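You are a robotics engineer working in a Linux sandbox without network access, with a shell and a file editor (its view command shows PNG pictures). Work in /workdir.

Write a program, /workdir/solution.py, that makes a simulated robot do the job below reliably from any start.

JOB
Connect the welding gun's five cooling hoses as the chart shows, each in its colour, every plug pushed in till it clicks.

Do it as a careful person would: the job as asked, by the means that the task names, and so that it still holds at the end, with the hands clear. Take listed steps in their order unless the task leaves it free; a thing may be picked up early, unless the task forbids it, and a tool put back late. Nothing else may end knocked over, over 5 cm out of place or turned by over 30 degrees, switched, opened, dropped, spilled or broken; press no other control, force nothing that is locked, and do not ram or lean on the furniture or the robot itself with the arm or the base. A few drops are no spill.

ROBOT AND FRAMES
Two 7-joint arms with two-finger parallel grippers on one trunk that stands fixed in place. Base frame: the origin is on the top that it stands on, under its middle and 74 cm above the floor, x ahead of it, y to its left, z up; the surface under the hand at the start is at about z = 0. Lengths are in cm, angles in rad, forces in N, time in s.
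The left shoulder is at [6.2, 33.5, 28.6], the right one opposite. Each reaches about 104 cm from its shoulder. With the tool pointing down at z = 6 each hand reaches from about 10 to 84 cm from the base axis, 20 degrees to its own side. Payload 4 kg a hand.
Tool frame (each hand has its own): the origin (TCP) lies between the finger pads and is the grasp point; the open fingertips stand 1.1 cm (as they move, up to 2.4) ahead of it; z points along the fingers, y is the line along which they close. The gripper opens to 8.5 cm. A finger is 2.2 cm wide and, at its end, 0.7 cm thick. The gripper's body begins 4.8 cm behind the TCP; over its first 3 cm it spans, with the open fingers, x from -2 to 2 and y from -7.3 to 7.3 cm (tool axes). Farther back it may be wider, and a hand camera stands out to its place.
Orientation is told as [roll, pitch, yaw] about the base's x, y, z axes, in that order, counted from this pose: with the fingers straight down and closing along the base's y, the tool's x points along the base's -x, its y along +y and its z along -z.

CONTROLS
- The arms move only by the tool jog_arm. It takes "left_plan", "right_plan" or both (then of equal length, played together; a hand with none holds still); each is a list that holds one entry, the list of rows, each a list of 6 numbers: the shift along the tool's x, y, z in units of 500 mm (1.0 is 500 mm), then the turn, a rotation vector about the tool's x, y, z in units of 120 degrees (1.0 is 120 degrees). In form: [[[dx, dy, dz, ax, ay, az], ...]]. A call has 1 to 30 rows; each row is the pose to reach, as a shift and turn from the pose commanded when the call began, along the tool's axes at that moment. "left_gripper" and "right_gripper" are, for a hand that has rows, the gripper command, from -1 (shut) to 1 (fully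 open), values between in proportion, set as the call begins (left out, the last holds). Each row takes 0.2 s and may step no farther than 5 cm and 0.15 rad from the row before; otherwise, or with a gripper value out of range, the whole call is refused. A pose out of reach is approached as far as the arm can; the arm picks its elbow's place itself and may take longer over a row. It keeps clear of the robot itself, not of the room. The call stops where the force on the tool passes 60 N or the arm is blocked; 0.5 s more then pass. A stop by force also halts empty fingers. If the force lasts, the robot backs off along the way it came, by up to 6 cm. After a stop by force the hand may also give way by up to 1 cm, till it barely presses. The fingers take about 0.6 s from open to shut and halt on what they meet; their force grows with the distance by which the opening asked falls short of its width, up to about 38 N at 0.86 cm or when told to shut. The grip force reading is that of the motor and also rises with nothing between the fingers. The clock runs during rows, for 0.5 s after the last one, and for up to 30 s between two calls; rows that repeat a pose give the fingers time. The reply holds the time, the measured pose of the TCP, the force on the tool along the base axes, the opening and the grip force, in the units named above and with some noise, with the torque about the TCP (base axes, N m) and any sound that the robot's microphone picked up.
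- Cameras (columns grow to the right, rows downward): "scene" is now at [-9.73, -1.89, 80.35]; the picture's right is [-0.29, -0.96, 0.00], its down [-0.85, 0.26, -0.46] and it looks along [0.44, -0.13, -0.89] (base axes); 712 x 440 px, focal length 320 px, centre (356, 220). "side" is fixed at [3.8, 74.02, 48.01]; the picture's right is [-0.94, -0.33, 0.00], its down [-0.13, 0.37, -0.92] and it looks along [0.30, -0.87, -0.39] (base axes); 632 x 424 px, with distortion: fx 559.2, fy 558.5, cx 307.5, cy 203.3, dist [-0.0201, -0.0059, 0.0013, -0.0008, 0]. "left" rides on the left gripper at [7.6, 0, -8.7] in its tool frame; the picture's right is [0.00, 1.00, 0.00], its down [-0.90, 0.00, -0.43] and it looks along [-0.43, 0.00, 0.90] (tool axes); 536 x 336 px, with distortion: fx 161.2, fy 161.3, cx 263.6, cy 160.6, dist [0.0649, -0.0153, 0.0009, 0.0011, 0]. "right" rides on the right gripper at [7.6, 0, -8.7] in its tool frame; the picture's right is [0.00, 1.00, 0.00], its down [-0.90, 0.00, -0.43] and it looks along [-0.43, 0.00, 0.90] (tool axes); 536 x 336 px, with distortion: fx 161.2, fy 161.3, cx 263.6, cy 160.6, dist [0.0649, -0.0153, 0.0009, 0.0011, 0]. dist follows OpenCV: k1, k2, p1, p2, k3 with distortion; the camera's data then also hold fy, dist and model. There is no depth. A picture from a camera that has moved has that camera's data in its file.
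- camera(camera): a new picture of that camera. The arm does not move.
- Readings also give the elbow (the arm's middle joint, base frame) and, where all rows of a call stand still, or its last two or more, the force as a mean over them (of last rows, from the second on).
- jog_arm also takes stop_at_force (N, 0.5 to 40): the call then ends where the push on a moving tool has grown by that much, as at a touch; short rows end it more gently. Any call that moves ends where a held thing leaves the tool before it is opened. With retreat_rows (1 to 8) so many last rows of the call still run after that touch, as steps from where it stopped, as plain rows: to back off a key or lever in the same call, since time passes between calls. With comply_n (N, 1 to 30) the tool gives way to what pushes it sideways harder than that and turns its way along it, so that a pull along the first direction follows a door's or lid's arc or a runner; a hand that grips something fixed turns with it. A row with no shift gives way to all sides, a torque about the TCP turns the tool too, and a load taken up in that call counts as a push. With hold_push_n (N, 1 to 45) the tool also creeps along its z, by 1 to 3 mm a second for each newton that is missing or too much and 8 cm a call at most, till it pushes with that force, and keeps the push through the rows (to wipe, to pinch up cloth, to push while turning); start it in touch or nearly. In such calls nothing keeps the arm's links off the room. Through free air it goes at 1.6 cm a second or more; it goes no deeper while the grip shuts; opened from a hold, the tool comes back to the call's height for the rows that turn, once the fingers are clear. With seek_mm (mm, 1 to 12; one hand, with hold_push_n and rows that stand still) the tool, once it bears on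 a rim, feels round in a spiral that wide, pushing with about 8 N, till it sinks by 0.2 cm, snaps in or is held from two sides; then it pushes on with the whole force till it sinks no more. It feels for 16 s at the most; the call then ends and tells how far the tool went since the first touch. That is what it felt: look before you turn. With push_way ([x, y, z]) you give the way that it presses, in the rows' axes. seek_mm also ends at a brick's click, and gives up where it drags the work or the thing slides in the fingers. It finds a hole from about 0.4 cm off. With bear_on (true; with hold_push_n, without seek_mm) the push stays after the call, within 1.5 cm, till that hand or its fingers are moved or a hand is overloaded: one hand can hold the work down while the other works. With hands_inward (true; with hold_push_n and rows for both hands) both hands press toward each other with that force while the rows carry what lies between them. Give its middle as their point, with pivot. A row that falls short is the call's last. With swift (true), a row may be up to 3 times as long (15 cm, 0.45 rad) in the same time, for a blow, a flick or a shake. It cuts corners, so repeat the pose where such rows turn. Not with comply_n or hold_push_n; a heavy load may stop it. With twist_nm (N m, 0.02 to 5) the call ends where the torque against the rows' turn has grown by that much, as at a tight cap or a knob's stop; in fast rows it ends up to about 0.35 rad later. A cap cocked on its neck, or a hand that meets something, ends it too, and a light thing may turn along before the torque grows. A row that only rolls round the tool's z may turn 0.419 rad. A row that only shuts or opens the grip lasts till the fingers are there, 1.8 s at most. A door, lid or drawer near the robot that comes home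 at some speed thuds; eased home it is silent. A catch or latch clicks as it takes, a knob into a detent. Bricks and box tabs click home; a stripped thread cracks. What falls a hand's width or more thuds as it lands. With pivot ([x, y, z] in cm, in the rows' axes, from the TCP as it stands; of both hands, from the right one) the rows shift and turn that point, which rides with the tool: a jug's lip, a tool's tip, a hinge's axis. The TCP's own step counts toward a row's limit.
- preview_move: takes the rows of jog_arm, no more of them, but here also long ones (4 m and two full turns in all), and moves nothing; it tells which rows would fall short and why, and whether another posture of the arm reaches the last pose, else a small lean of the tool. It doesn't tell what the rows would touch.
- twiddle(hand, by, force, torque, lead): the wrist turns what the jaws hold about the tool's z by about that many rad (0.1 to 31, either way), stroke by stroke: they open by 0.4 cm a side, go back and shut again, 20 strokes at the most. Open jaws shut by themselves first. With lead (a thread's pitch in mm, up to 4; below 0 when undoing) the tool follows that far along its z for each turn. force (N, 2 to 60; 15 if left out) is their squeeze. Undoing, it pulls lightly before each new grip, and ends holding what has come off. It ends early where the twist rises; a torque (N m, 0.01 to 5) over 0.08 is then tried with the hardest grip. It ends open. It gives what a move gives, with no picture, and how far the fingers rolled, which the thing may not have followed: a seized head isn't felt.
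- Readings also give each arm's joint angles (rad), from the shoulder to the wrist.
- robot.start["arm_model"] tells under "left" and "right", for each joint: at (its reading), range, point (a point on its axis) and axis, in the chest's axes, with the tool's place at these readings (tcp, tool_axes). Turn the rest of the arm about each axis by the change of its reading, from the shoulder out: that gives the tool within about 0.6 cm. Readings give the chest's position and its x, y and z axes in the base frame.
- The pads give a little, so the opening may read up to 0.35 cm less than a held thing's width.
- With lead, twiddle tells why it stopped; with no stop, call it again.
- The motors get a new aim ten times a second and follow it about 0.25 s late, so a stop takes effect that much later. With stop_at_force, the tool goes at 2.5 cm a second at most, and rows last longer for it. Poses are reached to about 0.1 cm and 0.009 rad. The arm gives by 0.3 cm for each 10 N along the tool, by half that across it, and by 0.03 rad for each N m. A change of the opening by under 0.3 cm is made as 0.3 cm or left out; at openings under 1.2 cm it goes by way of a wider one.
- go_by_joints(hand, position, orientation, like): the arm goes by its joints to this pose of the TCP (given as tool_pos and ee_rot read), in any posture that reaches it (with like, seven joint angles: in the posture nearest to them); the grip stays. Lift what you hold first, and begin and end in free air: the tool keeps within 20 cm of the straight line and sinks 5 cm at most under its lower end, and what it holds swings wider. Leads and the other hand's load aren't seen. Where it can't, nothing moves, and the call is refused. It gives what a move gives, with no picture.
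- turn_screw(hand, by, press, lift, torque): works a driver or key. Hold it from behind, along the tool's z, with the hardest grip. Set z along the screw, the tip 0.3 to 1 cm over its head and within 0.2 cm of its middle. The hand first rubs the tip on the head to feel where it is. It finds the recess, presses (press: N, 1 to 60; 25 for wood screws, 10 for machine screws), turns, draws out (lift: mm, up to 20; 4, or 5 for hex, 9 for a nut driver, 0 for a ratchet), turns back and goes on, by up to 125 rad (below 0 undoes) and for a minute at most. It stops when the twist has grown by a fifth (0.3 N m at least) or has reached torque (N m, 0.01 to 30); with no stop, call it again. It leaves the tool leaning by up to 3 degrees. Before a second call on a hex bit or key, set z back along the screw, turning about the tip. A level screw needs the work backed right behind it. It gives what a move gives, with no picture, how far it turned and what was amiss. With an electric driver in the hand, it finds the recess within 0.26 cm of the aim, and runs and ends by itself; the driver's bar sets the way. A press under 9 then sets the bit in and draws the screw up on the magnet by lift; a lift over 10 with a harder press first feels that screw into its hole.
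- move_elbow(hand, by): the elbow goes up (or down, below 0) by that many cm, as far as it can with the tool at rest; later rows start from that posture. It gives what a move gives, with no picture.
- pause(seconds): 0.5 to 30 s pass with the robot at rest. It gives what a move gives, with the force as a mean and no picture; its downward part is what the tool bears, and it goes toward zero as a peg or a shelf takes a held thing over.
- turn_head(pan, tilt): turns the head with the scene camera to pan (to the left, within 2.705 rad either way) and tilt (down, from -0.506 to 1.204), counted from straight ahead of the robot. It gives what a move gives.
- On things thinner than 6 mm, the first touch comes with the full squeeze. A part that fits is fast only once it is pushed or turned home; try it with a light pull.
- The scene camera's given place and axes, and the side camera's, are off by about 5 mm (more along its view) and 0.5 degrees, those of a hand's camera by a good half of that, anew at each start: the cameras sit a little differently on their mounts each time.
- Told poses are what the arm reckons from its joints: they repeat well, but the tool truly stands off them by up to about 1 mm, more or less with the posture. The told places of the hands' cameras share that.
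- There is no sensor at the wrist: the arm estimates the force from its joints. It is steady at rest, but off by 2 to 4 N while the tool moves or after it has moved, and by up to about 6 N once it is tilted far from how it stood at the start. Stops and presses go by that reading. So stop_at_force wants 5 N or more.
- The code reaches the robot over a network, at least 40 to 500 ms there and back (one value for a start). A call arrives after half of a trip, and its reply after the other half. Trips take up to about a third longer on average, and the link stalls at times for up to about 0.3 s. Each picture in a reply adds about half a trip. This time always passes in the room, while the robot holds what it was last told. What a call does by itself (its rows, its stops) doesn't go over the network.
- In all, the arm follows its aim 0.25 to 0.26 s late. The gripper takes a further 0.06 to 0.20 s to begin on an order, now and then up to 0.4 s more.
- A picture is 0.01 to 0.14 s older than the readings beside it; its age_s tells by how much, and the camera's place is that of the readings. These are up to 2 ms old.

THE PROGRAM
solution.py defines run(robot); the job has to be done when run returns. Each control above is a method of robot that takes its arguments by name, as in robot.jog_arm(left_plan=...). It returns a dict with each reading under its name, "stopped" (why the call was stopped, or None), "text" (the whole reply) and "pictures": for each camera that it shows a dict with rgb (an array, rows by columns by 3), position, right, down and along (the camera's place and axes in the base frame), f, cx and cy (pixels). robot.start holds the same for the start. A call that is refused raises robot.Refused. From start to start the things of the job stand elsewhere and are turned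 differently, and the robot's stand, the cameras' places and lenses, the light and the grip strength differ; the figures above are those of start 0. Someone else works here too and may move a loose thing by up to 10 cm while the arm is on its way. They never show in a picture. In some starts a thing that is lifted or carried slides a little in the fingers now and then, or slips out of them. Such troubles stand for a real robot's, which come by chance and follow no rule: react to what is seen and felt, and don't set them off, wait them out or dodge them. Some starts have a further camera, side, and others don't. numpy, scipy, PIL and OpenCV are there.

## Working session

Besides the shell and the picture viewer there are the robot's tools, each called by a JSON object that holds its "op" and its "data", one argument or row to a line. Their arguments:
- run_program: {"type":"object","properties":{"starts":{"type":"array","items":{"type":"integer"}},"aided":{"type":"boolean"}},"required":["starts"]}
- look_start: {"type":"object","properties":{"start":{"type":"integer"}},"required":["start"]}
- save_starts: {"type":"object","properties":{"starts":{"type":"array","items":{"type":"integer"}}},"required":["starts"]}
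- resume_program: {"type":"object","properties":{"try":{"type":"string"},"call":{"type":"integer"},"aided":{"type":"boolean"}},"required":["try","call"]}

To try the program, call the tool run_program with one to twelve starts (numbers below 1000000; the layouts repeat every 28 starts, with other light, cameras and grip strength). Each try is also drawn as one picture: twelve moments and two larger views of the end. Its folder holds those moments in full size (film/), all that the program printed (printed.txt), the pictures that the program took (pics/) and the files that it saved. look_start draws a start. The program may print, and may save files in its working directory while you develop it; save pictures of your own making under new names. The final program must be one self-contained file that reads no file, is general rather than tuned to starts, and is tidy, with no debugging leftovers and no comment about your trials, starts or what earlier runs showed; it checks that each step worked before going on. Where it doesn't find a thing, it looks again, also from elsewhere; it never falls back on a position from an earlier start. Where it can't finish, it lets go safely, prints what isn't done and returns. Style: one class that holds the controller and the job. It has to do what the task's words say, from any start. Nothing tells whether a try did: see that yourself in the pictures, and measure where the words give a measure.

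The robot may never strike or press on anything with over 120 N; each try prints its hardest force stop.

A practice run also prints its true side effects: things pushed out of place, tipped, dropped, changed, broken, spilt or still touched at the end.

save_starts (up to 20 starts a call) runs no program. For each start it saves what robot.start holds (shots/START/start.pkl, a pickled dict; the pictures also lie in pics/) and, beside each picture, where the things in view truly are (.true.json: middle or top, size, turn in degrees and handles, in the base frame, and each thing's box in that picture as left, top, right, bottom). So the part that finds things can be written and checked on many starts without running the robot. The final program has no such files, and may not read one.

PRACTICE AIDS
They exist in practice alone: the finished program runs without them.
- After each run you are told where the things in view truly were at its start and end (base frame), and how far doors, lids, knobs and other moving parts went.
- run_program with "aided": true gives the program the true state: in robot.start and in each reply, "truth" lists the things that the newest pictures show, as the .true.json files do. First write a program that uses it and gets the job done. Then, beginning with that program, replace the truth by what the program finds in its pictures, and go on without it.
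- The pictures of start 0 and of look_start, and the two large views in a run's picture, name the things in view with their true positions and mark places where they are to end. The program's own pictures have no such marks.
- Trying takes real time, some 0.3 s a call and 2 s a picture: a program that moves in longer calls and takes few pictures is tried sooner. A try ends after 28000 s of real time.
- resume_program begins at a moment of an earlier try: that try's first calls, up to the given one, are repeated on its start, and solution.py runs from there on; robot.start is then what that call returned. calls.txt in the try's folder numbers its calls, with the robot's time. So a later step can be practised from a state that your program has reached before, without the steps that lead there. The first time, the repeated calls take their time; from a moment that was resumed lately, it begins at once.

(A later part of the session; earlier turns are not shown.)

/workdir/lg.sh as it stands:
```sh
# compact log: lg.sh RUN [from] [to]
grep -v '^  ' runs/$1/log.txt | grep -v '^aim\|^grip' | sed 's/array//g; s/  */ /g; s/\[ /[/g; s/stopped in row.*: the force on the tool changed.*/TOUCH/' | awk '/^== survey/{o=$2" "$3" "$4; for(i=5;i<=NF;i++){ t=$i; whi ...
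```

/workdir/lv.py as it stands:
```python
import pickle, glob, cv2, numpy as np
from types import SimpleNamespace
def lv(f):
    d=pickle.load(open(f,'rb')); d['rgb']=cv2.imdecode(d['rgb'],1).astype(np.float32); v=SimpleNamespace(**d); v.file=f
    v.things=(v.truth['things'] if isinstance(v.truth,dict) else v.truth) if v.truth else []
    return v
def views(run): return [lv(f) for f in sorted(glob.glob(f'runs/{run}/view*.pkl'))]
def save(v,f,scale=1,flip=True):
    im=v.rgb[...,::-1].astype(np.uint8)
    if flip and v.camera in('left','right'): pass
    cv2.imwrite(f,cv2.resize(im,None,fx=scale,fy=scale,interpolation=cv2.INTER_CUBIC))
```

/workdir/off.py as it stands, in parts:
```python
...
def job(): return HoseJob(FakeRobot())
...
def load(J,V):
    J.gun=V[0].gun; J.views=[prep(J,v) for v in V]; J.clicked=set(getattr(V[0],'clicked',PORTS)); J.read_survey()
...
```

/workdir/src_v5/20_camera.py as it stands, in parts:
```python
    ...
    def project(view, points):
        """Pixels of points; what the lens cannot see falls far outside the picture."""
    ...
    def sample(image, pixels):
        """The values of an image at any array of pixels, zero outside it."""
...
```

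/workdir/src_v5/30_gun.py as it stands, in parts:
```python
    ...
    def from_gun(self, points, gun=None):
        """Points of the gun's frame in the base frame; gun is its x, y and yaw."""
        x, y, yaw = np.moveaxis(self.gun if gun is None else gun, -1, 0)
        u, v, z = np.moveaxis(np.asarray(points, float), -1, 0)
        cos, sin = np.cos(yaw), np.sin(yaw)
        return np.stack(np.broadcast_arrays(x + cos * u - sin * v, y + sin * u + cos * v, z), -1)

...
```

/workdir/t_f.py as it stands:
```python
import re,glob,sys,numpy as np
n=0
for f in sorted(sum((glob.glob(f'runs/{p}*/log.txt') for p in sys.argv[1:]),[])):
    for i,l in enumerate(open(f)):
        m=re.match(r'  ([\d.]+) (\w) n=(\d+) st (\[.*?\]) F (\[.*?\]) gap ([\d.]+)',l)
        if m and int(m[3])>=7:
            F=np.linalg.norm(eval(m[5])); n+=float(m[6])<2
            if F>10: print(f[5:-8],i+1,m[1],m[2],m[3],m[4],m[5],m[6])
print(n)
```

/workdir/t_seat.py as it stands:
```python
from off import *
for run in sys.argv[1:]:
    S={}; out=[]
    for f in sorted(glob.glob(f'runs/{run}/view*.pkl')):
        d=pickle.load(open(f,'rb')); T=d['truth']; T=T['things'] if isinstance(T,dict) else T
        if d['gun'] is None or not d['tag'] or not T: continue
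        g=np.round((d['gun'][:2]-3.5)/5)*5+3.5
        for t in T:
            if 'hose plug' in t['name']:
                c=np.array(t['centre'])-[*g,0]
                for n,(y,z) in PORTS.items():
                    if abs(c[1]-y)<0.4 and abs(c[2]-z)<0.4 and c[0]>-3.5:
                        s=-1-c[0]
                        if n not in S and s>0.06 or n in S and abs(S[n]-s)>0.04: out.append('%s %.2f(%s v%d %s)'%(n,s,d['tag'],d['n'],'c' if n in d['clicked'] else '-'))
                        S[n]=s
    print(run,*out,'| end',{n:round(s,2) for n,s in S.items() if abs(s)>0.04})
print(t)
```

{"op": "run_program", "data": {
  "starts": [66,94,68,69,65,64],
  "aided": true
}}

```text
start 66: the program ran to its end; ended at 1475 s after 713 calls; force stops 0; side effects: none; picture: runs/023_start66/film.png
truly, at the start (base frame, cm): blue cooling hose middle [19.1, -13.0, 0.4]; blue hose plug middle [18.5, 10.9, 0.8], turned -175.0 degrees; blue hose plug middle [20.1, -36.9, 0.8], turned 1.0 degrees; blue cooling hose middle [25.8, -14.1, 0.4]; blue hose plug middle [24.9, 9.8, 0.8], turned -179.0 degrees; blue hose plug middle [27.7, -37.9, 0.8], turned 7.0 degrees; yellow cooling hose middle [37.1, -11.6, 0.5]; yellow hose plug middle [36.8, 5.8, 0.8], turned 169.0 degrees; yellow hose plug middle [36.7, -29.0, 0.8], turned 172.0 degrees; red cooling hose middle [14.8, -15.7, 0.4]; red hose plug middle [10.8, 13.4, 0.8], turned 8.0 degrees; red hose plug middle [18.2, -45.0, 0.8], turned 8.0 degrees; red cooling hose middle [31.9, -10.9, 0.4]; red hose plug middle [30.7, 18.4, 0.8], turned 5.0 degrees; red hose plug middle [32.0, -40.3, 0.8], turned 2.0 degrees
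truly, at the end (base frame, cm): blue cooling hose middle [25.2, -5.5, 3.0]; blue hose plug middle [37.5, -0.1, 4.5], turned 100.0 degrees; blue hose plug middle [37.5, -10.5, 6.0], turned 89.0 degrees; blue cooling hose middle [26.5, -17.6, 2.4]; blue hose plug middle [37.5, -4.4, 4.5], turned 109.0 degrees; blue hose plug middle [37.5, -30.8, 3.6], turned 87.0 degrees; yellow cooling hose middle [28.1, -18.7, 7.6]; yellow hose plug middle [37.5, -15.4, 6.0], turned 89.0 degrees; yellow hose plug middle [37.5, -21.5, 9.2], turned 95.0 degrees; red cooling hose middle [24.7, -8.8, 4.4]; red hose plug middle [37.5, 8.5, 4.5], turned -96.0 degrees; red hose plug middle [37.5, -25.8, 9.2], turned 90.0 degrees; red cooling hose middle [26.0, -15.5, 1.8]; red hose plug middle [37.5, 4.2, 4.5], turned 122.0 degrees; red hose plug middle [37.5, -35.1, 3.6], turned -89.0 degrees; wiper caddy middle [31.5, 34.0, 3.0], turned -90.0 degrees
Port E: the fingers do not hold what they should.
Port H: the fingers do not hold what they should.
All five hoses are connected and have clicked.

start 94: the program ran to its end; ended at 1904 s after 911 calls; force stops 0; side effects: none; picture: runs/023_start94/film.png
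truly, at the start (base frame, cm): blue cooling hose middle [19.1, -13.0, 0.4]; blue hose plug middle [18.5, 10.9, 0.8], turned -175.0 degrees; blue hose plug middle [20.1, -36.9, 0.8], turned 1.0 degrees; blue cooling hose middle [25.8, -14.1, 0.4]; blue hose plug middle [24.9, 9.8, 0.8], turned -179.0 degrees; blue hose plug middle [27.7, -37.9, 0.8], turned 7.0 degrees; yellow cooling hose middle [37.0, -11.7, 0.5]; yellow hose plug middle [36.8, 5.7, 0.8], turned 169.0 degrees; yellow hose plug middle [36.7, -29.1, 0.8], turned 172.0 degrees; red cooling hose middle [14.8, -15.8, 0.4]; red hose plug middle [10.8, 13.4, 0.8], turned 8.0 degrees; red hose plug middle [18.2, -45.0, 0.8], turned 8.0 degrees; red cooling hose middle [31.9, -10.9, 0.4]; red hose plug middle [30.7, 18.4, 0.8], turned 5.0 degrees; red hose plug middle [32.0, -40.4, 0.8], turned 2.0 degrees
truly, at the end (base frame, cm): blue cooling hose middle [25.1, -5.4, 3.3]; blue hose plug middle [37.5, -0.1, 4.5], turned 101.0 degrees; blue hose plug middle [37.5, -10.5, 6.0], turned 86.0 degrees; blue cooling hose middle [26.5, -17.6, 2.4]; blue hose plug middle [37.5, -4.4, 4.5], turned 120.0 degrees; blue hose plug middle [37.5, -30.8, 3.6], turned 83.0 degrees; yellow cooling hose middle [28.1, -18.6, 7.3]; yellow hose plug middle [37.5, -15.5, 6.0], turned -91.0 degrees; yellow hose plug middle [37.5, -21.5, 9.2], turned -90.0 degrees; red cooling hose middle [25.0, -9.0, 3.7]; red hose plug middle [37.5, 8.5, 4.5], turned 107.0 degrees; red hose plug middle [37.5, -25.8, 9.2], turned 86.0 degrees; red cooling hose middle [25.9, -15.5, 1.8]; red hose plug middle [37.5, 4.2, 4.5], turned -128.0 degrees; red hose plug middle [37.5, -35.1, 3.6], turned -81.0 degrees; wiper caddy middle [31.5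, 34.0, 3.0], turned -90.0 degrees
Port G: something is in the way of the fingers.
Port G: the fingers do not hold what they should.
Port E: something is in the way of the fingers.
All five hoses are connected and have clicked.

start 68: the program ran to its end; ended at 1101 s after 657 calls; force stops 0; side effects: none; picture: runs/023_start68/film.png
truly, at the start (base frame, cm): blue cooling hose middle [24.0, -13.4, 0.4]; blue hose plug middle [18.9, 10.0, 0.8], turned -169.0 degrees; blue hose plug middle [30.2, -36.5, 0.8], turned 17.0 degrees; blue cooling hose middle [31.7, -5.8, 0.4]; blue hose plug middle [29.5, 18.0, 0.8], turned -176.0 degrees; blue hose plug middle [34.9, -29.5, 0.8], turned 10.0 degrees; yellow cooling hose middle [36.7, -5.3, 0.5]; yellow hose plug middle [36.2, 12.1, 0.8], turned 170.0 degrees; yellow hose plug middle [36.6, -22.7, 0.8], turned 173.0 degrees; red cooling hose middle [14.1, -18.1, 0.4]; red hose plug middle [12.8, 11.3, 0.8], turned 5.0 degrees; red hose plug middle [14.3, -47.5, 0.8], turned 3.0 degrees; red cooling hose middle [18.2, -8.3, 0.4]; red hose plug middle [17.5, 21.1, 0.8], turned 4.0 degrees; red hose plug middle [17.8, -37.7, 0.8], turned 1.0 degrees
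truly, at the end (base frame, cm): blue cooling hose middle [25.1, -0.3, 3.5]; blue hose plug middle [37.5, 4.9, 4.5], turned 96.0 degrees; blue hose plug middle [37.5, -5.5, 6.0], turned 90.0 degrees; blue cooling hose middle [26.6, -12.5, 2.1]; blue hose plug middle [37.5, 0.6, 4.5], turned 98.0 degrees; blue hose plug middle [37.5, -25.8, 3.6], turned 89.0 degrees; yellow cooling hose middle [28.0, -13.7, 7.5]; yellow hose plug middle [37.5, -10.5, 6.0], turned 89.0 degrees; yellow hose plug middle [37.5, -16.5, 9.2], turned 91.0 degrees; red cooling hose middle [25.0, -4.0, 3.7]; red hose plug middle [37.5, 13.5, 4.5], turned -107.0 degrees; red hose plug middle [37.5, -20.8, 9.2], turned 90.0 degrees; red cooling hose middle [25.8, -10.3, 2.3]; red hose plug middle [37.5, 9.2, 4.5], turned -123.0 degrees; red hose plug middle [37.5, -30.1, 3.6], turned 88.0 degrees; wiper caddy middle [31.5, 39.0, 3.0], turned -90.0 degrees
Port F: the fingers do not hold what they should.
All five hoses are connected and have clicked.

start 69: the program ran to its end; ended at 1302 s after 701 calls; force stops 0; side effects: none; picture: runs/023_start69/film.png
truly, at the start (base frame, cm): blue cooling hose middle [36.2, -23.6, 1.0]; blue hose plug middle [28.9, -1.0, 0.8], turned -166.0 degrees; blue hose plug middle [46.3, -45.1, 1.0], turned 58.0 degrees; blue cooling hose middle [29.0, -9.8, 1.1]; blue hose plug middle [39.9, 10.6, 0.8], turned 161.0 degrees; blue hose plug middle [10.9, -24.2, 0.8], turned -62.0 degrees; yellow cooling hose middle [45.9, -20.3, 0.5]; yellow hose plug middle [46.6, -2.9, 0.8], turned -1.0 degrees; yellow hose plug middle [43.5, -37.5, 0.8], turned 167.0 degrees; red cooling hose middle [25.3, -13.7, 0.4]; red hose plug middle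 [21.8, 15.5, 0.8], turned 10.0 degrees; red hose plug middle [27.8, -43.0, 0.8], turned 7.0 degrees; red cooling hose middle [42.2, -12.7, 0.4]; red hose plug middle [46.2, 16.4, 0.8], turned 169.0 degrees; red hose plug middle [34.4, -40.8, 0.8], turned 156.0 degrees; wiper caddy middle [41.5, 39.0, 3.0], turned -90.0 degrees
truly, at the end (base frame, cm): blue cooling hose middle [36.5, -11.8, 2.4]; blue hose plug middle [47.5, 0.6, 4.5], turned -90.0 degrees; blue hose plug middle [47.5, -25.7, 3.6], turned -89.0 degrees; blue cooling hose middle [36.8, -4.6, 3.9]; blue hose plug middle [47.5, 4.9, 4.5], turned -89.0 degrees; blue hose plug middle [47.5, -5.5, 6.0], turned -89.0 degrees; yellow cooling hose middle [38.2, -13.9, 6.8]; yellow hose plug middle [47.5, -10.5, 6.0], turned -90.0 degrees; yellow hose plug middle [47.5, -16.5, 9.2], turned -90.0 degrees; red cooling hose middle [34.8, -4.1, 4.2]; red hose plug middle [47.5, 13.5, 4.5], turned 104.0 degrees; red hose plug middle [47.5, -20.8, 9.2], turned 89.0 degrees; red cooling hose middle [36.0, -10.2, 1.9]; red hose plug middle [47.5, 9.2, 4.5], turned 91.0 degrees; red hose plug middle [47.5, -30.0, 3.6], turned -75.0 degrees; wiper caddy middle [41.5, 39.0, 3.0], turned -90.0 degrees
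Port C: something is in the way of the fingers.
All five hoses are connected and have clicked.

start 65: the program ran to its end; ended at 1267 s after 701 calls; force stops 0; side effects: none; picture: runs/023_start65/film.png
truly, at the start (base frame, cm): blue cooling hose middle [31.6, -1.7, 0.7]; blue hose plug middle [37.1, 21.6, 0.8], turned 173.0 degrees; blue hose plug middle [23.4, -24.1, 0.8], turned -29.0 degrees; blue cooling hose middle [37.6, -10.5, 1.0]; blue hose plug middle [31.9, 12.4, 0.9], turned -160.0 degrees; blue hose plug middle [35.9, -33.8, 0.8], turned -14.0 degrees; yellow cooling hose middle [41.4, -3.6, 0.5]; yellow hose plug middle [42.2, 13.8, 0.8], turned -5.0 degrees; yellow hose plug middle [40.3, -21.0, 0.8], turned 179.0 degrees; red cooling hose middle [27.5, -20.0, 0.9]; red hose plug middle [19.7, 8.4, 0.8], turned 20.0 degrees; red hose plug middle [34.1, -48.6, 0.9], turned 171.0 degrees; red cooling hose middle [31.9, -7.0, 0.6]; red hose plug middle [29.4, 21.7, 0.8], turned 8.0 degrees; red hose plug middle [26.3, -35.2, 0.9], turned 87.0 degrees
truly, at the end (base frame, cm): blue cooling hose middle [35.8, -2.0, 3.1]; blue hose plug middle [47.5, 4.9, 4.5], turned -91.0 degrees; blue hose plug middle [47.5, -5.5, 6.0], turned -89.0 degrees; blue cooling hose middle [36.5, -12.4, 2.3]; blue hose plug middle [47.5, 0.6, 4.5], turned 94.0 degrees; blue hose plug middle [47.5, -25.8, 3.6], turned 56.0 degrees; yellow cooling hose middle [38.0, -13.6, 6.8]; yellow hose plug middle [47.5, -10.5, 6.0], turned -93.0 degrees; yellow hose plug middle [47.5, -16.5, 9.2], turned 89.0 degrees; red cooling hose middle [36.2, -6.0, 4.0]; red hose plug middle [47.5, 13.5, 4.5], turned 90.0 degrees; red hose plug middle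 [47.5, -20.8, 9.2], turned 90.0 degrees; red cooling hose middle [35.7, -9.8, 2.1]; red hose plug middle [47.5, 9.2, 4.5], turned 133.0 degrees; red hose plug middle [47.5, -30.1, 3.6], turned 87.0 degrees; wiper caddy middle [41.5, 39.0, 3.0], turned -90.0 degrees
Port K: something is in the way of the fingers.
Port K: the fingers do not hold what they should.
All five hoses are connected and have clicked.

start 64: the program ran to its end; ended at 1050 s after 618 calls; force stops 0; side effects: none; picture: runs/023_start64/film.png
truly, at the start (base frame, cm): blue cooling hose middle [26.5, -20.4, 0.4]; blue hose plug middle [26.5, 3.5, 0.8], turned 179.0 degrees; blue hose plug middle [27.5, -44.3, 0.8], turned 4.0 degrees; blue cooling hose middle [44.8, -38.3, 0.4]; blue hose plug middle [46.5, -14.5, 0.8], turned -165.0 degrees; blue hose plug middle [44.2, -62.3, 0.8], turned -3.0 degrees; yellow cooling hose middle [47.2, -28.0, 0.9]; yellow hose plug middle [43.9, -11.0, 0.9], turned 18.0 degrees; yellow hose plug middle [48.4, -45.4, 0.8], turned 178.0 degrees; red cooling hose middle [23.8, -33.3, 0.4]; red hose plug middle [22.2, -4.0, 0.8], turned 6.0 degrees; red hose plug middle [24.4, -62.7, 0.8], turned 3.0 degrees; red cooling hose middle [45.1, -31.4, 1.2]; red hose plug middle [45.3, -2.2, 0.9], turned 11.0 degrees; red hose plug middle [40.0, -60.2, 0.8], turned 161.0 degrees
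truly, at the end (base frame, cm): blue cooling hose middle [35.0, -20.3, 4.0]; blue hose plug middle [47.5, -15.1, 4.5], turned 122.0 degrees; blue hose plug middle [47.5, -25.5, 6.0], turned 111.0 degrees; blue cooling hose middle [36.4, -32.6, 3.7]; blue hose plug middle [47.5, -19.4, 4.5], turned 92.0 degrees; blue hose plug middle [47.5, -45.8, 3.6], turned -89.0 degrees; yellow cooling hose middle [38.3, -33.8, 6.1]; yellow hose plug middle [47.5, -30.5, 6.0], turned -91.0 degrees; yellow hose plug middle [47.5, -36.5, 9.2], turned -89.0 degrees; red cooling hose middle [34.8, -24.3, 4.0]; red hose plug middle [47.5, -6.5, 4.5], turned 131.0 degrees; red hose plug middle [47.5, -40.8, 9.2], turned 84.0 degrees; red cooling hose middle [36.0, -29.8, 3.5]; red hose plug middle [47.5, -10.8, 4.5], turned 90.0 degrees; red hose plug middle [47.5, -50.1, 3.6], turned 89.0 degrees; caddy end panel middle [41.0, 42.5, 4.5], turned -90.0 degrees
Port E: the plug has slid too far in the fingers.
All five hoses are connected and have clicked.
```

```bash
cd /workdir; for s in 66 94; do echo "#### $s"; W=150 sh lg.sh 023_start$s | grep -v '^push.*True True'; done; python t_seat.py 023_start66 023_start94 023_start68 023_start69 023_start65 023_start64; python t_f.py 023
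```

```text
#### 66
FITGUN True [39. 8.5 0.01] [38.51 8.52 0. ] [3, 5, 4, 6, 4, 3, 6, 4, 5, 2] [-0.1 0.46 0.05 0. 0.17 0.38] [-0.55 0.59 -0.06 0.04 0.15 0.37]
survey0 t=92 view11
PLAN sweepF right [-0.38 -0.36 1.38] [1.56 0. -0.65] cost 10.4 0 1.6 ('spot', ([-5.08, -0.33, 0.7 ]), ([1.56, 0. , -0.49]))
UNWIND left
survey1 t=168 view22
PLAN connectF right [-3.86 -3.17 0.65] [1.57 0.16 -0.24] cost 7.4 2.4 1.6 
survey2 t=264 view36 F
PLAN connectG left [-8.55 -42.72 0.54] [-0.63 0.17 0.08] cost 10.6 2.4 1.6 
survey3 t=357 view50 F G
PLAN connectD right [-13.46 0.71 0.23] [1.64 0.12 0. ] cost 1.2 2.4 1.6 
push D False False
push D False False
push D False False
survey4 t=479 view64 D F G
PLAN connectJ left [-12.93 -45.19 0.4 ] [-1.15 0.27 0. ] cost 5.0 2.4 1.6 
survey5 t=571 view78 D J F G
PLAN connectB left [-7.73 9.41 0.28] [1.59 0.15 0. ] cost 0.6 2.4 1.6 
survey6 t=656 view92 B D J F G
PLAN connectK left [-5.61 -47.2 0.41] [-0.92 0.28 0. ] cost 6.0 2.4 1.6 
survey7 t=749 view106 B K D J F G
PLAN connectC right [-19.81 1.8 0.24] [1.67 0.13 0. ] cost 1.2 2.4 1.6 
survey8 t=849 view120 B K C D J F G
PLAN shiftE right [-19.78 -17.38 0.67] [1.01 -0.2 0. ] cost 14.2 2.4 0.76 ('spot', ([-17.85, -19.58, 0.82]), ([1.25, -0.2 , 0. ]))
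survey9 t=917 view130 B K C D J F G
PLAN regripE right [-19.66 -44.68 1.28] [-1.57 0.52 -0.5 ] cost 12.7 2.05 1.6 ('spot', ([-10.18, -47.65, 1.46]), ([-1.87, 0.6 , 0. ]))
TROUBLE the fingers do not hold what they should
GLIDE FAILED right [20.99, -33.69, 17.0, -1.58, 0.53, -0.51] stopped in row 2 (right hand): the held thing left the tool; the commanded pose is now th
survey10 t=977 view142 B K C D J F G
PLAN shiftE right [-19.71 -38.54 0.72] [1.51 -0.6 0. ] cost 12.2 1.5 0.76 ('spot', ([-16.3 , -39.3 , 0.95]), ([1.65, -0.6 , 0. ]))
survey11 t=1045 view152 B K C D J F G
PLAN connectE left [-16.14 -44.8 0.23] [-1.41 0.12 0. ] cost 3.7 2.4 1.6 
survey12 t=1142 view166 B K C D E J F G
PLAN connectA right [-27.47 4.37 0.25] [1.72 0.13 0. ] cost 1.9 2.4 1.6 
survey13 t=1246 view180 A B K C D E J F G
PLAN regripH right [-22.96 -44.85 1.2 ] [-1.44 -0.36 -0.5 ] cost 12.7 2.4 1.6 ('spot', ([-8.2 , -48.59, 1.22]), ([-1.89, -0.3 , 0. ]))
TROUBLE the fingers do not hold what they should
survey14 t=1308 view192 A B K C D E J F G
PLAN shiftH right [-24.19 -27.14 0.53] [1.42 -0.4 0. ] cost 12.3 2.4 0.76 ('spot', ([-18.21, -29.62, 0.73]), ([1.62, -0.4 , 0. ]))
GLIDE FAILED right [20.31, -21.1, 0.73, 1.62, -0.4, 0.0] TOUCH
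survey15 t=1377 view202 A B K C D E J F G
PLAN connectH left [-16.34 -46.58 0.5 ] [-1.32 0.25 -0.08] cost 4.9 2.4 1.6 
survey16 t=1474 view216 A B H K C D E J F G
#### 94
FITGUN True [38.75 8.5 0.01] [38.48 8.52 0.01] [3, 5, 4, 6, 4, 3, 6, 5, 5, 4] [0.15 0.34 0.43 0.26 0.2 0.14] [0.15 -0.08 1.26 0.36 0.23 -0.38]
survey0 t=96 view11
PLAN sweepF right [-0.4 -0.34 1.47] [1.58 0. -0.65] cost 10.4 0 1.6 ('spot', ([-5.1 , -0.37, 0.7 ]), ([1.58, 0. , -0.49]))
survey1 t=161 view22
PLAN regripG left [-4.59 -37.35 0.41] [-1.56 -0.07 0.2 ] cost 23.0 2.05 1.6 ('spot', ([-14.58, -34.47, 0.36]), ([-1.86, -0. , 0. ]))
TROUBLE something is in the way of the fingers
survey2 t=232 view34
PLAN shiftF right [-5.78 -1.05 0.53] [1.62 -0.4 0. ] cost 19.2 1.5 0.76 ('spot', ([-10.3 , -1.91, 0.75]), ([1.62, -0.42, 0. ]))
UNWIND left
survey3 t=310 view44
PLAN connectF right [-10.56 -4.71 0.31] [1.71 0.19 0. ] cost 2.1 2.4 1.6 
push F False False
survey4 t=418 view58 F
PLAN regripG left [-8.51 -43.26 1.02] [-0.7 0.29 0. ] cost 11.0 2.2 1.6 ('spot', ([-28.12, -27.09, 0.88]), ([-1.9, 0.3, 0. ]))
regrip from [0.98 -0.7 0.36 -0.35] 2.4 spot [-31.39 -26.74 0.7 ] [-2.35 0.3 0. ]
TROUBLE the fingers do not hold what they should
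survey5 t=506 view70 F
PLAN connectG left [-34.3 -27.5 0.39] [-2.92 0.27 0. ] cost 3.3 2.4 1.6 
push G True False
survey6 t=617 view84 F G(0.63)
PLAN connectG right [-2.24 -30. 8.61] [0. 0.15 0. ] cost 2.2 2.4 1.6 
UNWIND right
survey7 t=718 view97 F G
PLAN connectD right [-13.47 0.63 0.25] [1.63 0.14 0. ] cost 1.1 2.4 1.6 
push D False False
survey8 t=816 view111 D F G
PLAN connectJ left [-12.96 -44.82 0.54] [-1.11 0.28 -0.08] cost 5.5 2.4 1.6 
push J False False
push J False False
survey9 t=923 view125 D J F G
PLAN connectB left [-7.73 9.33 0.26] [1.6 0.14 0. ] cost 0.6 2.4 1.6 
survey10 t=1012 view139 B D J F G
PLAN connectK left [-5.21 -47.48 0.42] [-0.91 0.3 0. ] cost 5.9 2.4 1.6 
survey11 t=1108 view153 B K D J F G
PLAN connectC right [-19.83 1.81 0.25] [1.66 0.14 0. ] cost 1.2 2.4 1.6 
push C False False
push C True False
survey12 t=1210 view167 B K C(0.60) D J F G
PLAN connectC right [-2.12 -8.6 3.93] [0. 0.3 0. ] cost 0.4 2.4 1.6 
push C False False
push C False False
push C False False
push C False False
survey13 t=1330 view180 B K C D J F G
PLAN shiftE right [-20.6 -19.34 0.59] [1.3 -0.2 0. ] cost 12.9 2.4 0.76 ('spot', ([-18.15, -21.68, 0.75]), ([1.55, -0.2 , 0. ]))
survey14 t=1409 view190 B K C D J F G
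PLAN regripE right [-20.31 -44.37 1.28] [-1.61 0.53 -0.5 ] cost 12.8 2.05 1.6 ('spot', ([-10.97, -47.3 , 1.46]), ([-1.91, 0.6 , 0. ]))
regrip from [1.29 -1.62 0.53 -0.5 ] 2.05 spot [-11. -47.29 1.45] [-1.92 0.6 0. ]
GLIDE FAILED right [27.54, -38.75, 0.55, -1.92, 0.3, -0.08] TOUCH
TROUBLE something is in the way of the fingers
survey15 t=1484 view202 B K C D J F G
PLAN connectE left [-15.19 -44.1 0.24] [-1.36 0.13 0. ] cost 3.4 2.4 1.6 
survey16 t=1585 view216 B K C D E J F G
PLAN connectA right [-27.27 2.87 0.37] [1.69 0.13 0.08] cost 2.6 2.4 1.6 
survey17 t=1678 view230 A B K C D E J F G
PLAN regripH right [-23.74 -44.9 1.09] [-1.44 -0.33 -0.5 ] cost 14.3 2.05 1.6 ('spot', ([-5.88, -48.54, 1.22]), ([-1.59, -0.3 , 0. ]))
regrip from [1.11 -1.45 -0.27 -0.5 ] 2.4 spot [-5.96 -48.51 1.17] [-1.6 -0.3 0. ]
GLIDE FAILED right [32.53, -39.99, 1.17, -1.6, -0.3, 0.0] TOUCH
regripped [-6.06 -48.48 0.26] [-1.6 0.14 0. ]
push H True False
survey18 t=1797 view244 A B K C D E J F G
PLAN connectH left [-5.83 -38.81 4.03] [-0.72 0.12 0. ] cost 6.0 2.4 1.6 
survey19 t=1895 view258 A B H K C D E J F G
023_start66 | end {}
023_start94 G 0.50(survey6 v84 -) G 0.00(survey7 v97 c) C 0.60(survey12 v167 -) C 0.00(survey13 v180 c) | end {}
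023_start68 | end {}
023_start69 | end {}
023_start65 B 0.20(survey9 v123 c) B 0.00(survey16 v213 c) | end {}
023_start64 | end {}
{'name': 'caddy divider', 'centre': [33.5, 42.5, 2.7], 'size': [17.8, 2.8, 5.0], 'yaw': -90.0, 'tilt': 0, 'foot_top_z': [0.2, 5.2]}
023_start66 146 409.9 r 9 [35.84, -4.36, 3.8, -0.01, 0.16, 0.0] [18.4, -2.1, -5.4] 1.57
023_start66 157 425.1 r 9 [35.94, -4.37, 3.76, -0.01, 0.17, 0.0] [19.2, -2.8, -2.0] 1.57
133
```

```bash
cd /workdir && for s in 66 94 68 69 65 64; do echo "## $s"; grep -h '^FITGUN' runs/023_start$s/log.txt | cut -c1-200; awk '/^PLAN/{h=$3} /^grip/{g=$0; n=0} /^push/{n++; if($3=="True"){ if(n>1||$4=="False") print $2,h,n,$4,g}}' runs/023_start$s/log.txt; done; sed -n '/^PLAN connectD/,/^push D True/p' runs/023_start66/log.txt | tail -32 | cut -c1-120
```

```text
## 66
FITGUN True [39.    8.5   0.01] [38.51  8.52  0.  ] [3, 5, 4, 6, 4, 3, 6, 4, 5, 2] [-0.1   0.46  0.05  0.    0.17  0.38] [-0.55  0.59 -0.06  0.04  0.15  0.37]
D right 4 True grip view 61 prior [0.24 1.84] 0.150 seen [0.24 1.84] 0.150 true [0.35 1.94] 0.110 tip y -0.00 SAME
## 94
FITGUN True [38.75  8.5   0.01] [38.48  8.52  0.01] [3, 5, 4, 6, 4, 3, 6, 5, 5, 4] [0.15 0.34 0.43 0.26 0.2  0.14] [ 0.15 -0.08  1.26  0.36  0.23 -0.38]
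F right 2 True grip view 55 prior [0.24 1.93] 0.150 seen [0.35 1.94] 0.198 true [0.27 2.1 ] 0.235 tip y 0.10 
G left 1 False grip view 81 prior [0.29 2.18] 0.299 seen [0.24 2.22] 0.324 true [0.39 2.21] 0.274 tip y 0.03 
D right 2 True grip view 108 prior [0.33 1.9 ] 0.152 seen [0.32 1.86] 0.071 true [0.39 1.95] 0.112 tip y 0.07 
J left 3 True grip view 122 prior [0.25 2.25] 0.305 seen [0.1  2.51] 0.256 true [0.26 2.27] 0.281 tip y 0.04 
C right 2 False grip view 164 prior [0.18 1.87] 0.155 seen [0.21 1.75] 0.064 true [0.34 1.8 ] 0.113 tip y 0.13 
C right 5 True grip view 177 prior [0.31 1.9 ] 0.296 seen [0.3  1.78] 0.270 true [0.3  1.92] 0.300 tip y 0.14 
H right 1 False grip view 241 prior [0.34 1.91] 0.143 seen [0.34 1.91] 0.143 true [-0.74  1.01] 0.585 tip y 0.00 SAME
## 68
FITGUN True [39.  13.5 -0. ] [38.5  13.51 -0.04] [4, 5, 5, 6, 4, 6, 4, 5, 3, 3] [-0.46 -0.55  0.18 -0.37  0.13 -0.04] [ 0.38 -0.92 -0.58  0.09  0.01  0.31]
## 69
FITGUN True [48.75 13.75 -0.  ] [48.48 13.55  0.03] [4, 6, 10, 10, 4, 4, 8, 10, 5, 3] [-0.23  0.09 -0.24  0.07 -0.    0.11] [ 0.09 -0.01  0.12 -0.18  0.13  0.11]
## 65
FITGUN True [49.  13.5 -0. ] [48.48 13.52 -0.02] [3, 6, 9, 10, 3, 4, 7, 10, 6, 2] [ 0.33 -0.19 -0.23  0.24  0.24  0.68] [ 0.43 -0.19  0.13 -0.01  0.16 -0.05]
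B left 2 True grip view 200 prior [0.33 1.8 ] 0.296 seen [0.45 2.03] 0.263 true [0.33 2.03] 0.297 tip y -0.01 
## 64
FITGUN True [49.   -6.25 -0.01] [48.56 -6.44 -0.11] [3, 6, 10, 8, 4, 8, 4, 7, 5, 5] [-0.03  0.48  0.41  0.15 -0.23  0.48] [ 0.13  0.7  -0.37 -0.13 -0.18 -0.66]
  390.5 r n=20 st [28.91, -4.31, 11.99, 0.0, 0.15, 0.0] F [1.0, -0.9, -0.3] gap 1.57 q [1.3, 0.3, 0.4, 2.1, 0.0, 0.6, -1
  394.7 l n=9 st [21.49, 8.64, 13.57, -0.0, 0.0, -0.1] F [-2.0, -0.4, 0.6] gap 2.43 q [0.3, 0.2, -0.7, 2.3, 0.1, 0.6, -1
  398.1 l n=5 st [23.41, 9.77, 13.66, -0.0, -0.3, -0.35] F [-1.7, 0.1, -0.6] gap 2.43 q [-0.3, 0.4, -0.9, 2.2, -0.2, 0.7
grip view 61 prior [0.24 1.84] 0.150 seen [0.24 1.84] 0.150 true [0.35 1.94] 0.110 tip y -0.00 SAME
  400.8 r n=5 st [33.23, -4.46, 3.89, -0.01, 0.15, 0.0] F [1.4, -0.8, -0.8] gap 1.57 q [1.1, 0.5, 0.3, 2.1, -0.1, 0.4, -
  402.3 r n=2 st [34.72, -4.35, 3.95, 0.01, 0.15, 0.0] F [1.5, -1.2, 0.1] gap 1.57 q [1.1, 0.6, 0.3, 2.1, -0.1, 0.4, -0.
  403.4 r n=1 st [34.71, -4.35, 3.95, -0.0, 0.15, 0.0] F [1.0, -0.5, -0.1] gap 1.57 q [1.1, 0.6, 0.3, 2.1, -0.1, 0.4, -0
  405.4 r n=5 st [35.7, -4.39, 3.77, 0.0, 0.14, -0.0] F [-6.8, 1.6, -3.1] gap 1.57 q [1.0, 0.6, 0.3, 2.1, -0.1, 0.4, -0.
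  407.1 r n=4 st [35.84, -4.41, 3.81, 0.0, 0.13, -0.01] F [-21.7, -0.8, 4.8] gap 1.57 q [1.0, 0.6, 0.3, 2.1, -0.1, 0.4, 
  409.9 r n=9 st [35.84, -4.36, 3.8, -0.01, 0.16, 0.0] F [18.4, -2.1, -5.4] gap 1.57 q [1.1, 0.6, 0.3, 2.1, -0.1, 0.4, -
push D False False
  411.3 r n=2 st [33.65, -4.33, 4.18, 0.01, 0.14, -0.0] F [2.3, -0.4, -1.0] gap 1.57 q [1.1, 0.5, 0.3, 2.1, -0.1, 0.4, -
  412.6 r n=2 st [34.75, -4.51, 4.07, 0.0, 0.15, 0.0] F [2.0, 0.1, -0.9] gap 1.57 q [1.1, 0.6, 0.3, 2.1, -0.1, 0.4, -0.8
  414.6 r n=5 st [35.25, -4.43, 4.06, 0.0, 0.14, -0.0] F [-16.5, -0.6, 4.8] gap 1.57 q [1.1, 0.6, 0.3, 2.1, -0.1, 0.4, -
  416.5 r n=5 st [34.74, -4.42, 4.04, -0.0, 0.15, 0.0] F [1.8, 0.0, 0.5] gap 1.57 q [1.1, 0.6, 0.3, 2.1, -0.1, 0.4, -0.8
push D False False
  417.6 r n=1 st [34.77, -4.4, 3.73, 0.01, 0.15, 0.0] F [1.6, -0.8, -1.3] gap 1.57 q [1.1, 0.6, 0.3, 2.1, -0.1, 0.4, -0.
  418.7 r n=1 st [34.78, -4.39, 3.73, -0.0, 0.15, 0.0] F [1.6, -0.4, -0.3] gap 1.57 q [1.1, 0.6, 0.3, 2.1, -0.1, 0.4, -0
  420.6 r n=5 st [35.68, -4.42, 3.77, 0.0, 0.14, -0.0] F [-8.1, 0.9, 2.2] gap 1.57 q [1.0, 0.6, 0.3, 2.1, -0.1, 0.4, -0.
  422.4 r n=4 st [35.89, -4.39, 3.8, -0.0, 0.13, -0.0] F [-21.7, -1.5, 6.4] gap 1.57 q [1.0, 0.6, 0.3, 2.1, -0.1, 0.4, -
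  425.1 r n=9 st [35.94, -4.37, 3.76, -0.01, 0.17, 0.0] F [19.2, -2.8, -2.0] gap 1.57 q [1.1, 0.6, 0.3, 2.1, -0.1, 0.4, 
push D False False
  426.4 r n=2 st [33.58, -4.57, 3.88, 0.01, 0.13, -0.01] F [0.5, -1.0, 0.5] gap 1.57 q [1.1, 0.6, 0.3, 2.1, -0.1, 0.4, -
  427.8 r n=2 st [34.73, -4.49, 3.87, -0.0, 0.15, -0.0] F [0.9, -1.0, -0.7] gap 1.57 q [1.1, 0.6, 0.3, 2.1, -0.1, 0.4, -
  429.8 r n=5 st [35.72, -4.41, 3.87, 0.0, 0.14, 0.0] F [-8.7, 1.3, 2.6] gap 1.57 q [1.0, 0.6, 0.3, 2.1, -0.1, 0.4, -0.7
  431.5 r n=4 st [36.13, -4.41, 3.89, 0.0, 0.13, -0.0] F [-17.0, 0.5, 3.1] gap 1.57 q [1.0, 0.6, 0.3, 2.1, -0.1, 0.4, -0
  432.8 r n=2 st [36.16, -4.4, 3.87, 0.0, 0.14, 0.0] F [-21.8, 0.9, 1.3] gap 1.57 q [1.0, 0.6, 0.3, 2.1, -0.1, 0.4, -0.7
  434.1 r n=2 st [36.18, -4.4, 3.88, -0.0, 0.14, -0.0] F [-27.1, 0.9, 1.6] gap 1.57 q [1.0, 0.6, 0.3, 2.1, -0.1, 0.4, -0
  435.4 r n=2 st [37.06, -4.39, 3.93, -0.01, 0.16, 0.0] F [-20.9, 0.9, -1.1] gap 1.57 q [1.0, 0.6, 0.3, 2.1, -0.1, 0.4, 
  437.0 r n=3 st [37.04, -4.41, 3.95, -0.0, 0.15, -0.0] F [-9.8, -0.9, -3.0] gap 1.57 q [1.0, 0.6, 0.3, 2.0, -0.1, 0.4, 
  438.4 r n=2 st [37.04, -4.41, 3.97, -0.0, 0.14, -0.01] F [-3.5, -1.7, -3.1] gap 1.57 q [1.0, 0.6, 0.3, 2.0, -0.1, 0.5,
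push D True True
```

```bash
cd /workdir && cat > t_ch.py <<'E'
from off import *
rows=[]
for run in sys.argv[1:]:
    V=[]
    for f in sorted(glob.glob(f'runs/{run}/view*.pkl'))[:12]:
        d=pickle.load(open(f,'rb')); v=SimpleNamespace(**d); v.rgb=cv2.imdecode(v.rgb,1).astype(np.float32); V.append(v)
    J=job(); J.gun=V[-1].gun; ims=[]
    for v in V[:11]:
        y,z=np.meshgrid(np.arange(8,-52,-0.25),np.arange(48,8,-0.25))
        ims.append(J.sample(v.rgb,J.project(v,J.from_gun(np.stack([0*y+X,y,z],-1)))) if (X:=15) else 0)
    ims.append(0*ims[0]); rows+= [np.hstack(ims[:6]),np.hstack(ims[6:])]
cv2.imwrite('v/a.png',np.vstack(rows)[...,::-1])
E
python t_ch.py 023_start66 023_start69 023_start64; grep -il chart *.py | head; python - <<'E'
import json
for c in ('scene','side','left','right'):
    t=json.load(open(f'/workdir/shots/10/pics/000_{c}.true.json')); t=t['things'] if isinstance(t,dict) else t
    print(c,set(x['name'] for x in t))
E
```

```text
e4.py
e6.py
solution.py
tri.py
scene {'red hose plug', 'blue hose plug', 'yellow cooling hose', 'yellow hose plug', 'red cooling hose', 'blue cooling hose'}
side {'red hose plug', 'blue hose plug', 'yellow cooling hose', 'yellow hose plug', 'red cooling hose', 'blue cooling hose'}
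left {'red hose plug', 'blue hose plug', 'yellow cooling hose', 'yellow hose plug', 'red cooling hose', 'blue cooling hose'}
right {'red hose plug', 'blue hose plug', 'yellow cooling hose', 'yellow hose plug', 'red cooling hose', 'blue cooling hose'}[ WARN:0@0.528] global loadsave.cpp:1063 imwrite_ Unsupported depth image for selected encoder is fallbacked to CV_8U.
```

View /workdir/v/a.png

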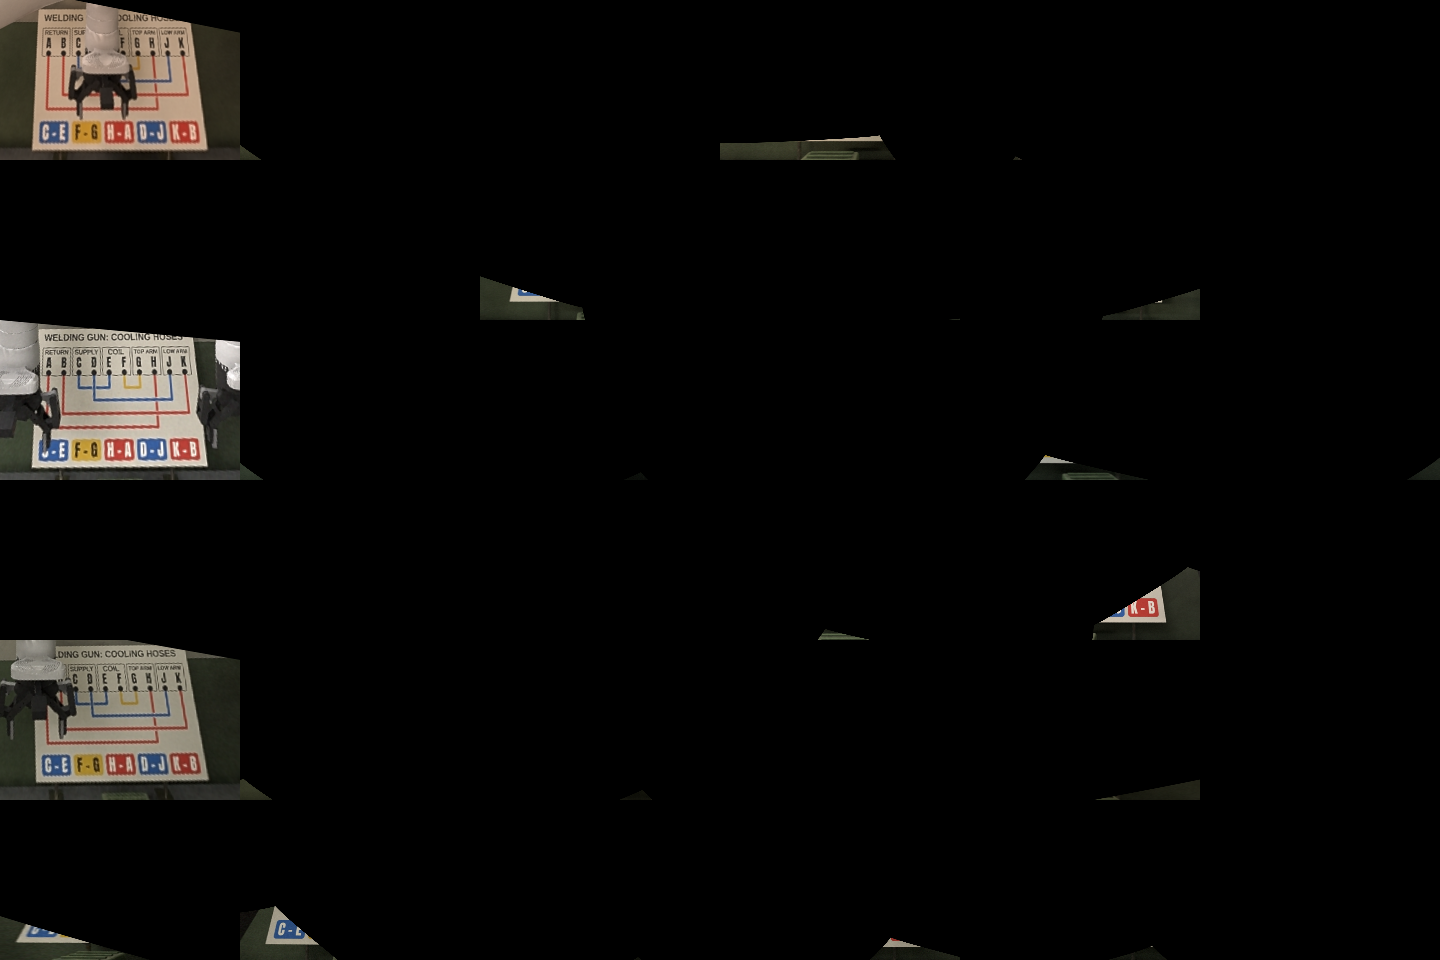

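```bash
cd /workdir && cat > t_ch.py <<'E'
from off import *
V=[]
for run in sorted(glob.glob('runs/01[46]_*'))+sorted(glob.glob('runs/023_*')):
    fs=sorted(glob.glob(f'{run}/view*.pkl'))
    d=pickle.load(open(fs[0],'rb')); v=SimpleNamespace(**d); v.rgb=cv2.imdecode(v.rgb,1).astype(np.float32)
    v.gun=pickle.load(open(fs[14],'rb'))['gun']; v.run=run; V.append(v)
J=job()
def rect(v,x0,slope,step=0.25):
    y,w=np.meshgrid(np.arange(4,-48,-step),np.arange(36,-4,-step))
    return J.sample(v.rgb,J.project(v,J.from_gun(np.stack([x0+w*np.sin(slope),y,10+w*np.cos(slope)],-1),v.gun)))
def feat(im):
    l=np.log(im+6); return cv2.GaussianBlur(np.clip(l[...,0]-l[...,2]-np.median((l[...,0]-l[...,2])[60:120,50:150]),-.6,.6),(0,0),1.5)[40:140,25:185]
if __name__=='__main__':
    print(len(V),[tuple(np.round(J.from_gun([0,0,0],v.gun)[:2]-v.origin[:2])) for v in V])
    for slope in (0,0.05,0.1,0.15,0.2,0.3):
        row=[]
        for x0 in (11,12,13,14,15,16,17,18):
            F=np.array([feat(rect(v,x0,slope)) for v in V]); m=np.median(F,0); row.append(np.abs(F-m).mean()/np.abs(m).mean())
        print(slope,np.array(row).round(3).tolist())
E
python t_ch.py
```

```text
30 [(np.float64(58.0), np.float64(14.0)), (np.float64(58.0), np.float64(10.0)), (np.float64(53.0), np.float64(6.0)), (np.float64(58.0), np.float64(18.0)), (np.float64(57.0), np.float64(10.0)), (np.float64(59.0), np.float64(21.0)), (np.float64(58.0), np.float64(-3.0)), (np.float64(58.0), np.float64(16.0)), (np.float64(49.0), np.float64(9.0)), (np.float64(54.0), np.float64(11.0)), (np.float64(50.0), np.float64(17.0)), (np.float64(58.0), np.float64(14.0)), (np.float64(58.0), np.float64(10.0)), (np.float64(53.0), np.float64(6.0)), (np.float64(58.0), np.float64(21.0)), (np.float64(58.0), np.float64(10.0)), (np.float64(49.0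), np.float64(11.0)), (np.float64(58.0), np.float64(20.0)), (np.float64(53.0), np.float64(1.0)), (np.float64(58.0), np.float64(16.0)), (np.float64(49.0), np.float64(11.0)), (np.float64(53.0), np.float64(10.0)), (np.float64(48.0), np.float64(17.0)), (np.float64(58.0), np.float64(15.0)), (np.float64(58.0), np.float64(-3.0)), (np.float64(58.0), np.float64(16.0)), (np.float64(49.0), np.float64(11.0)), (np.float64(48.0), np.float64(17.0)), (np.float64(58.0), np.float64(15.0)), (np.float64(48.0), np.float64(10.0))]
0 [0.6629999876022339, 0.6620000004768372, 0.6610000133514404, 0.6629999876022339, 0.6589999794960022, 0.6520000100135803, 0.6510000228881836, 0.7020000219345093]
0.05 [0.656000018119812, 0.656000018119812, 0.656000018119812, 0.6610000133514404, 0.6600000262260437, 0.656000018119812, 0.6600000262260437, 0.7170000076293945]
0.1 [0.6489999890327454, 0.6499999761581421, 0.652999997138977, 0.6589999794960022, 0.6629999876022339, 0.6629999876022339, 0.6710000038146973, 0.7310000061988831]
0.15 [0.6430000066757202, 0.6449999809265137, 0.652999997138977, 0.6629999876022339, 0.6700000166893005, 0.6710000038146973, 0.6840000152587891, 0.75]
0.2 [0.6370000243186951, 0.6430000066757202, 0.656000018119812, 0.6710000038146973, 0.6790000200271606, 0.6800000071525574, 0.6959999799728394, 0.7670000195503235]
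0.3 [0.6359999775886536, 0.6520000100135803, 0.671999990940094, 0.6880000233650208, 0.699999988079071, 0.7049999833106995, 0.7269999980926514, 0.8029999732971191]
```

```bash
cd /workdir && cat > t_ch2.py <<'E'
from t_ch import *
v=[v for v in V if v.run.endswith('023_start69')][0]
a=np.hstack([rect(v,14.3,s,0.15) for s in (0.1,0.2,0.26,0.35)])
W=[]
for run,n in (('023_start69',10),('023_start64',6),('023_start64',7),('023_start66',8)):
    d=pickle.load(open(f'runs/{run}/view{n:03d}.pkl','rb')); u=SimpleNamespace(**d); u.rgb=cv2.imdecode(u.rgb,1).astype(np.float32); u.gun=[x for x in V if x.run.endswith(run)][0].gun; W.append(u)
rows=[a]
for x0 in (13,14.3,15.6):
    rows.append(np.hstack([rect(u,x0,0.26,0.15)[-110:] for u in (v,W[0],W[1],W[2])]))
cv2.imwrite('v/a.png',np.vstack(rows)[...,::-1].astype(np.uint8))
E
python t_ch2.py
```

```text
(no output)
```

View /workdir/v/a.png

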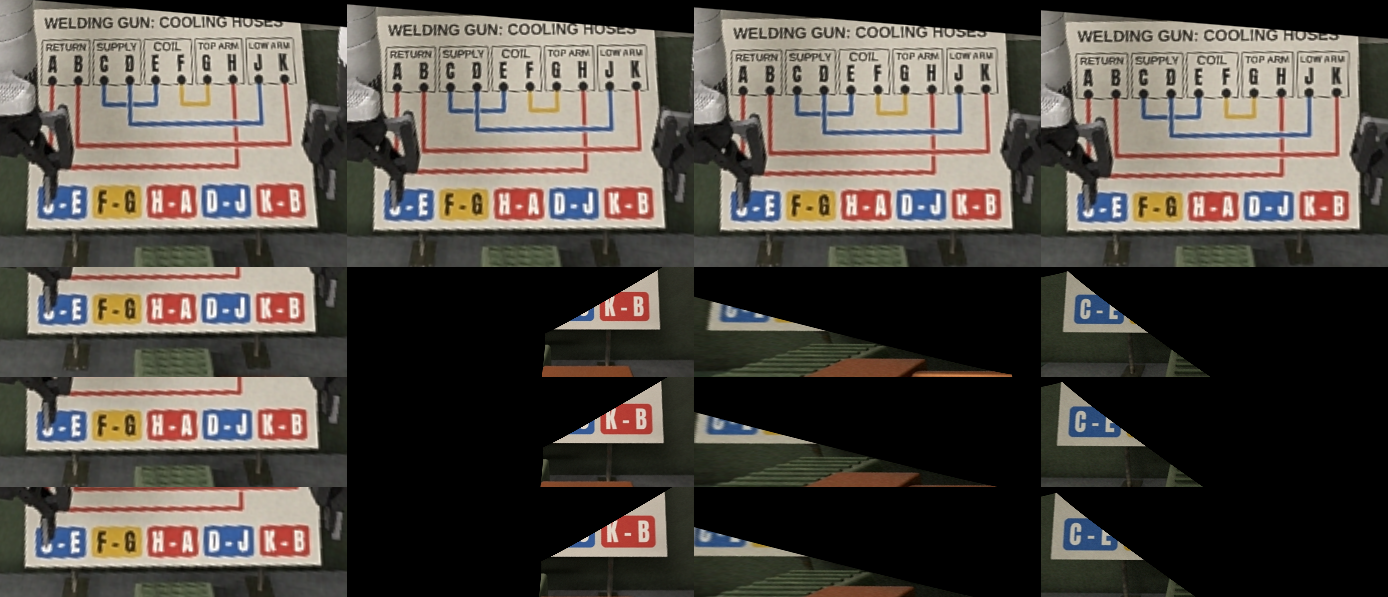

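```bash
cd /workdir && cp -r src src_v6 && grep -n 'CHART\|PORT_COLOUR\|INNER' src/*.py off.py dev1.py t_*.py | cut -c1-190; cat > t_ch2.py <<'E'
from t_ch import *
def r2(v,step=0.15):
    y,w=np.meshgrid(np.arange(2,-46,-step),np.arange(28,0,-step))
    return J.sample(v.rgb,J.project(v,J.from_gun(np.stack([13.4+w*np.sin(0.44),y,11.6+w*np.cos(0.44)],-1),v.gun)))
I=[r2(v) for v in V[:30]]
cv2.imwrite('v/a.png',np.vstack([np.hstack(I[k:k+5]) for k in range(0,30,5)])[...,::-1].astype(np.uint8))
E
python t_ch2.py
```

```text
src/00_head.py:21:CHART = (("yellow", "F", "G"), ("blue", "D", "J"), ("red", "B", "K"), ("blue", "C", "E"), ("red", "A", "H"))
src/00_head.py:22:INNER_PORTS = "EH"
src/00_head.py:23:PORT_COLOUR = {name: colour for colour, *names in CHART for name in names}
src/40_hoses.py:100:        scores = self.plug_score(self.views, PORT_COLOUR[name], at, axis, 0.2, front=0.2)
src/40_hoses.py:104:        plug = self.plug(PORT_COLOUR[name], at[best], axis[best], 1.0)
src/40_hoses.py:211:            charted = any({plug.port for plug in hose.ends} == set(names) for _, *names in CHART)
src/40_hoses.py:255:            count = list(PORT_COLOUR.values()).count(colour)
src/50_plan.py:252:        for colour, *names in sorted(CHART, key=lambda row: not self.seated.keys() & row[1:]):
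src/50_plan.py:254:            twin = [row[2] for row in CHART if row[0] == colour and not self.seated.keys() & row[1:]]
src/50_plan.py:278:        return 0.25 * max(slack, 0) - 2 * (name in INNER_PORTS)
src/60_act.py:257:        return [f"{left}-{right}" for _, left, right in CHART
t_join.py:11:            count = list(PORT_COLOUR.values()).count(colour)
t_plan.py:9:                    n=[n for n in PORTS if PORT_COLOUR[n]==p.colour and n not in J.seated][0]
```

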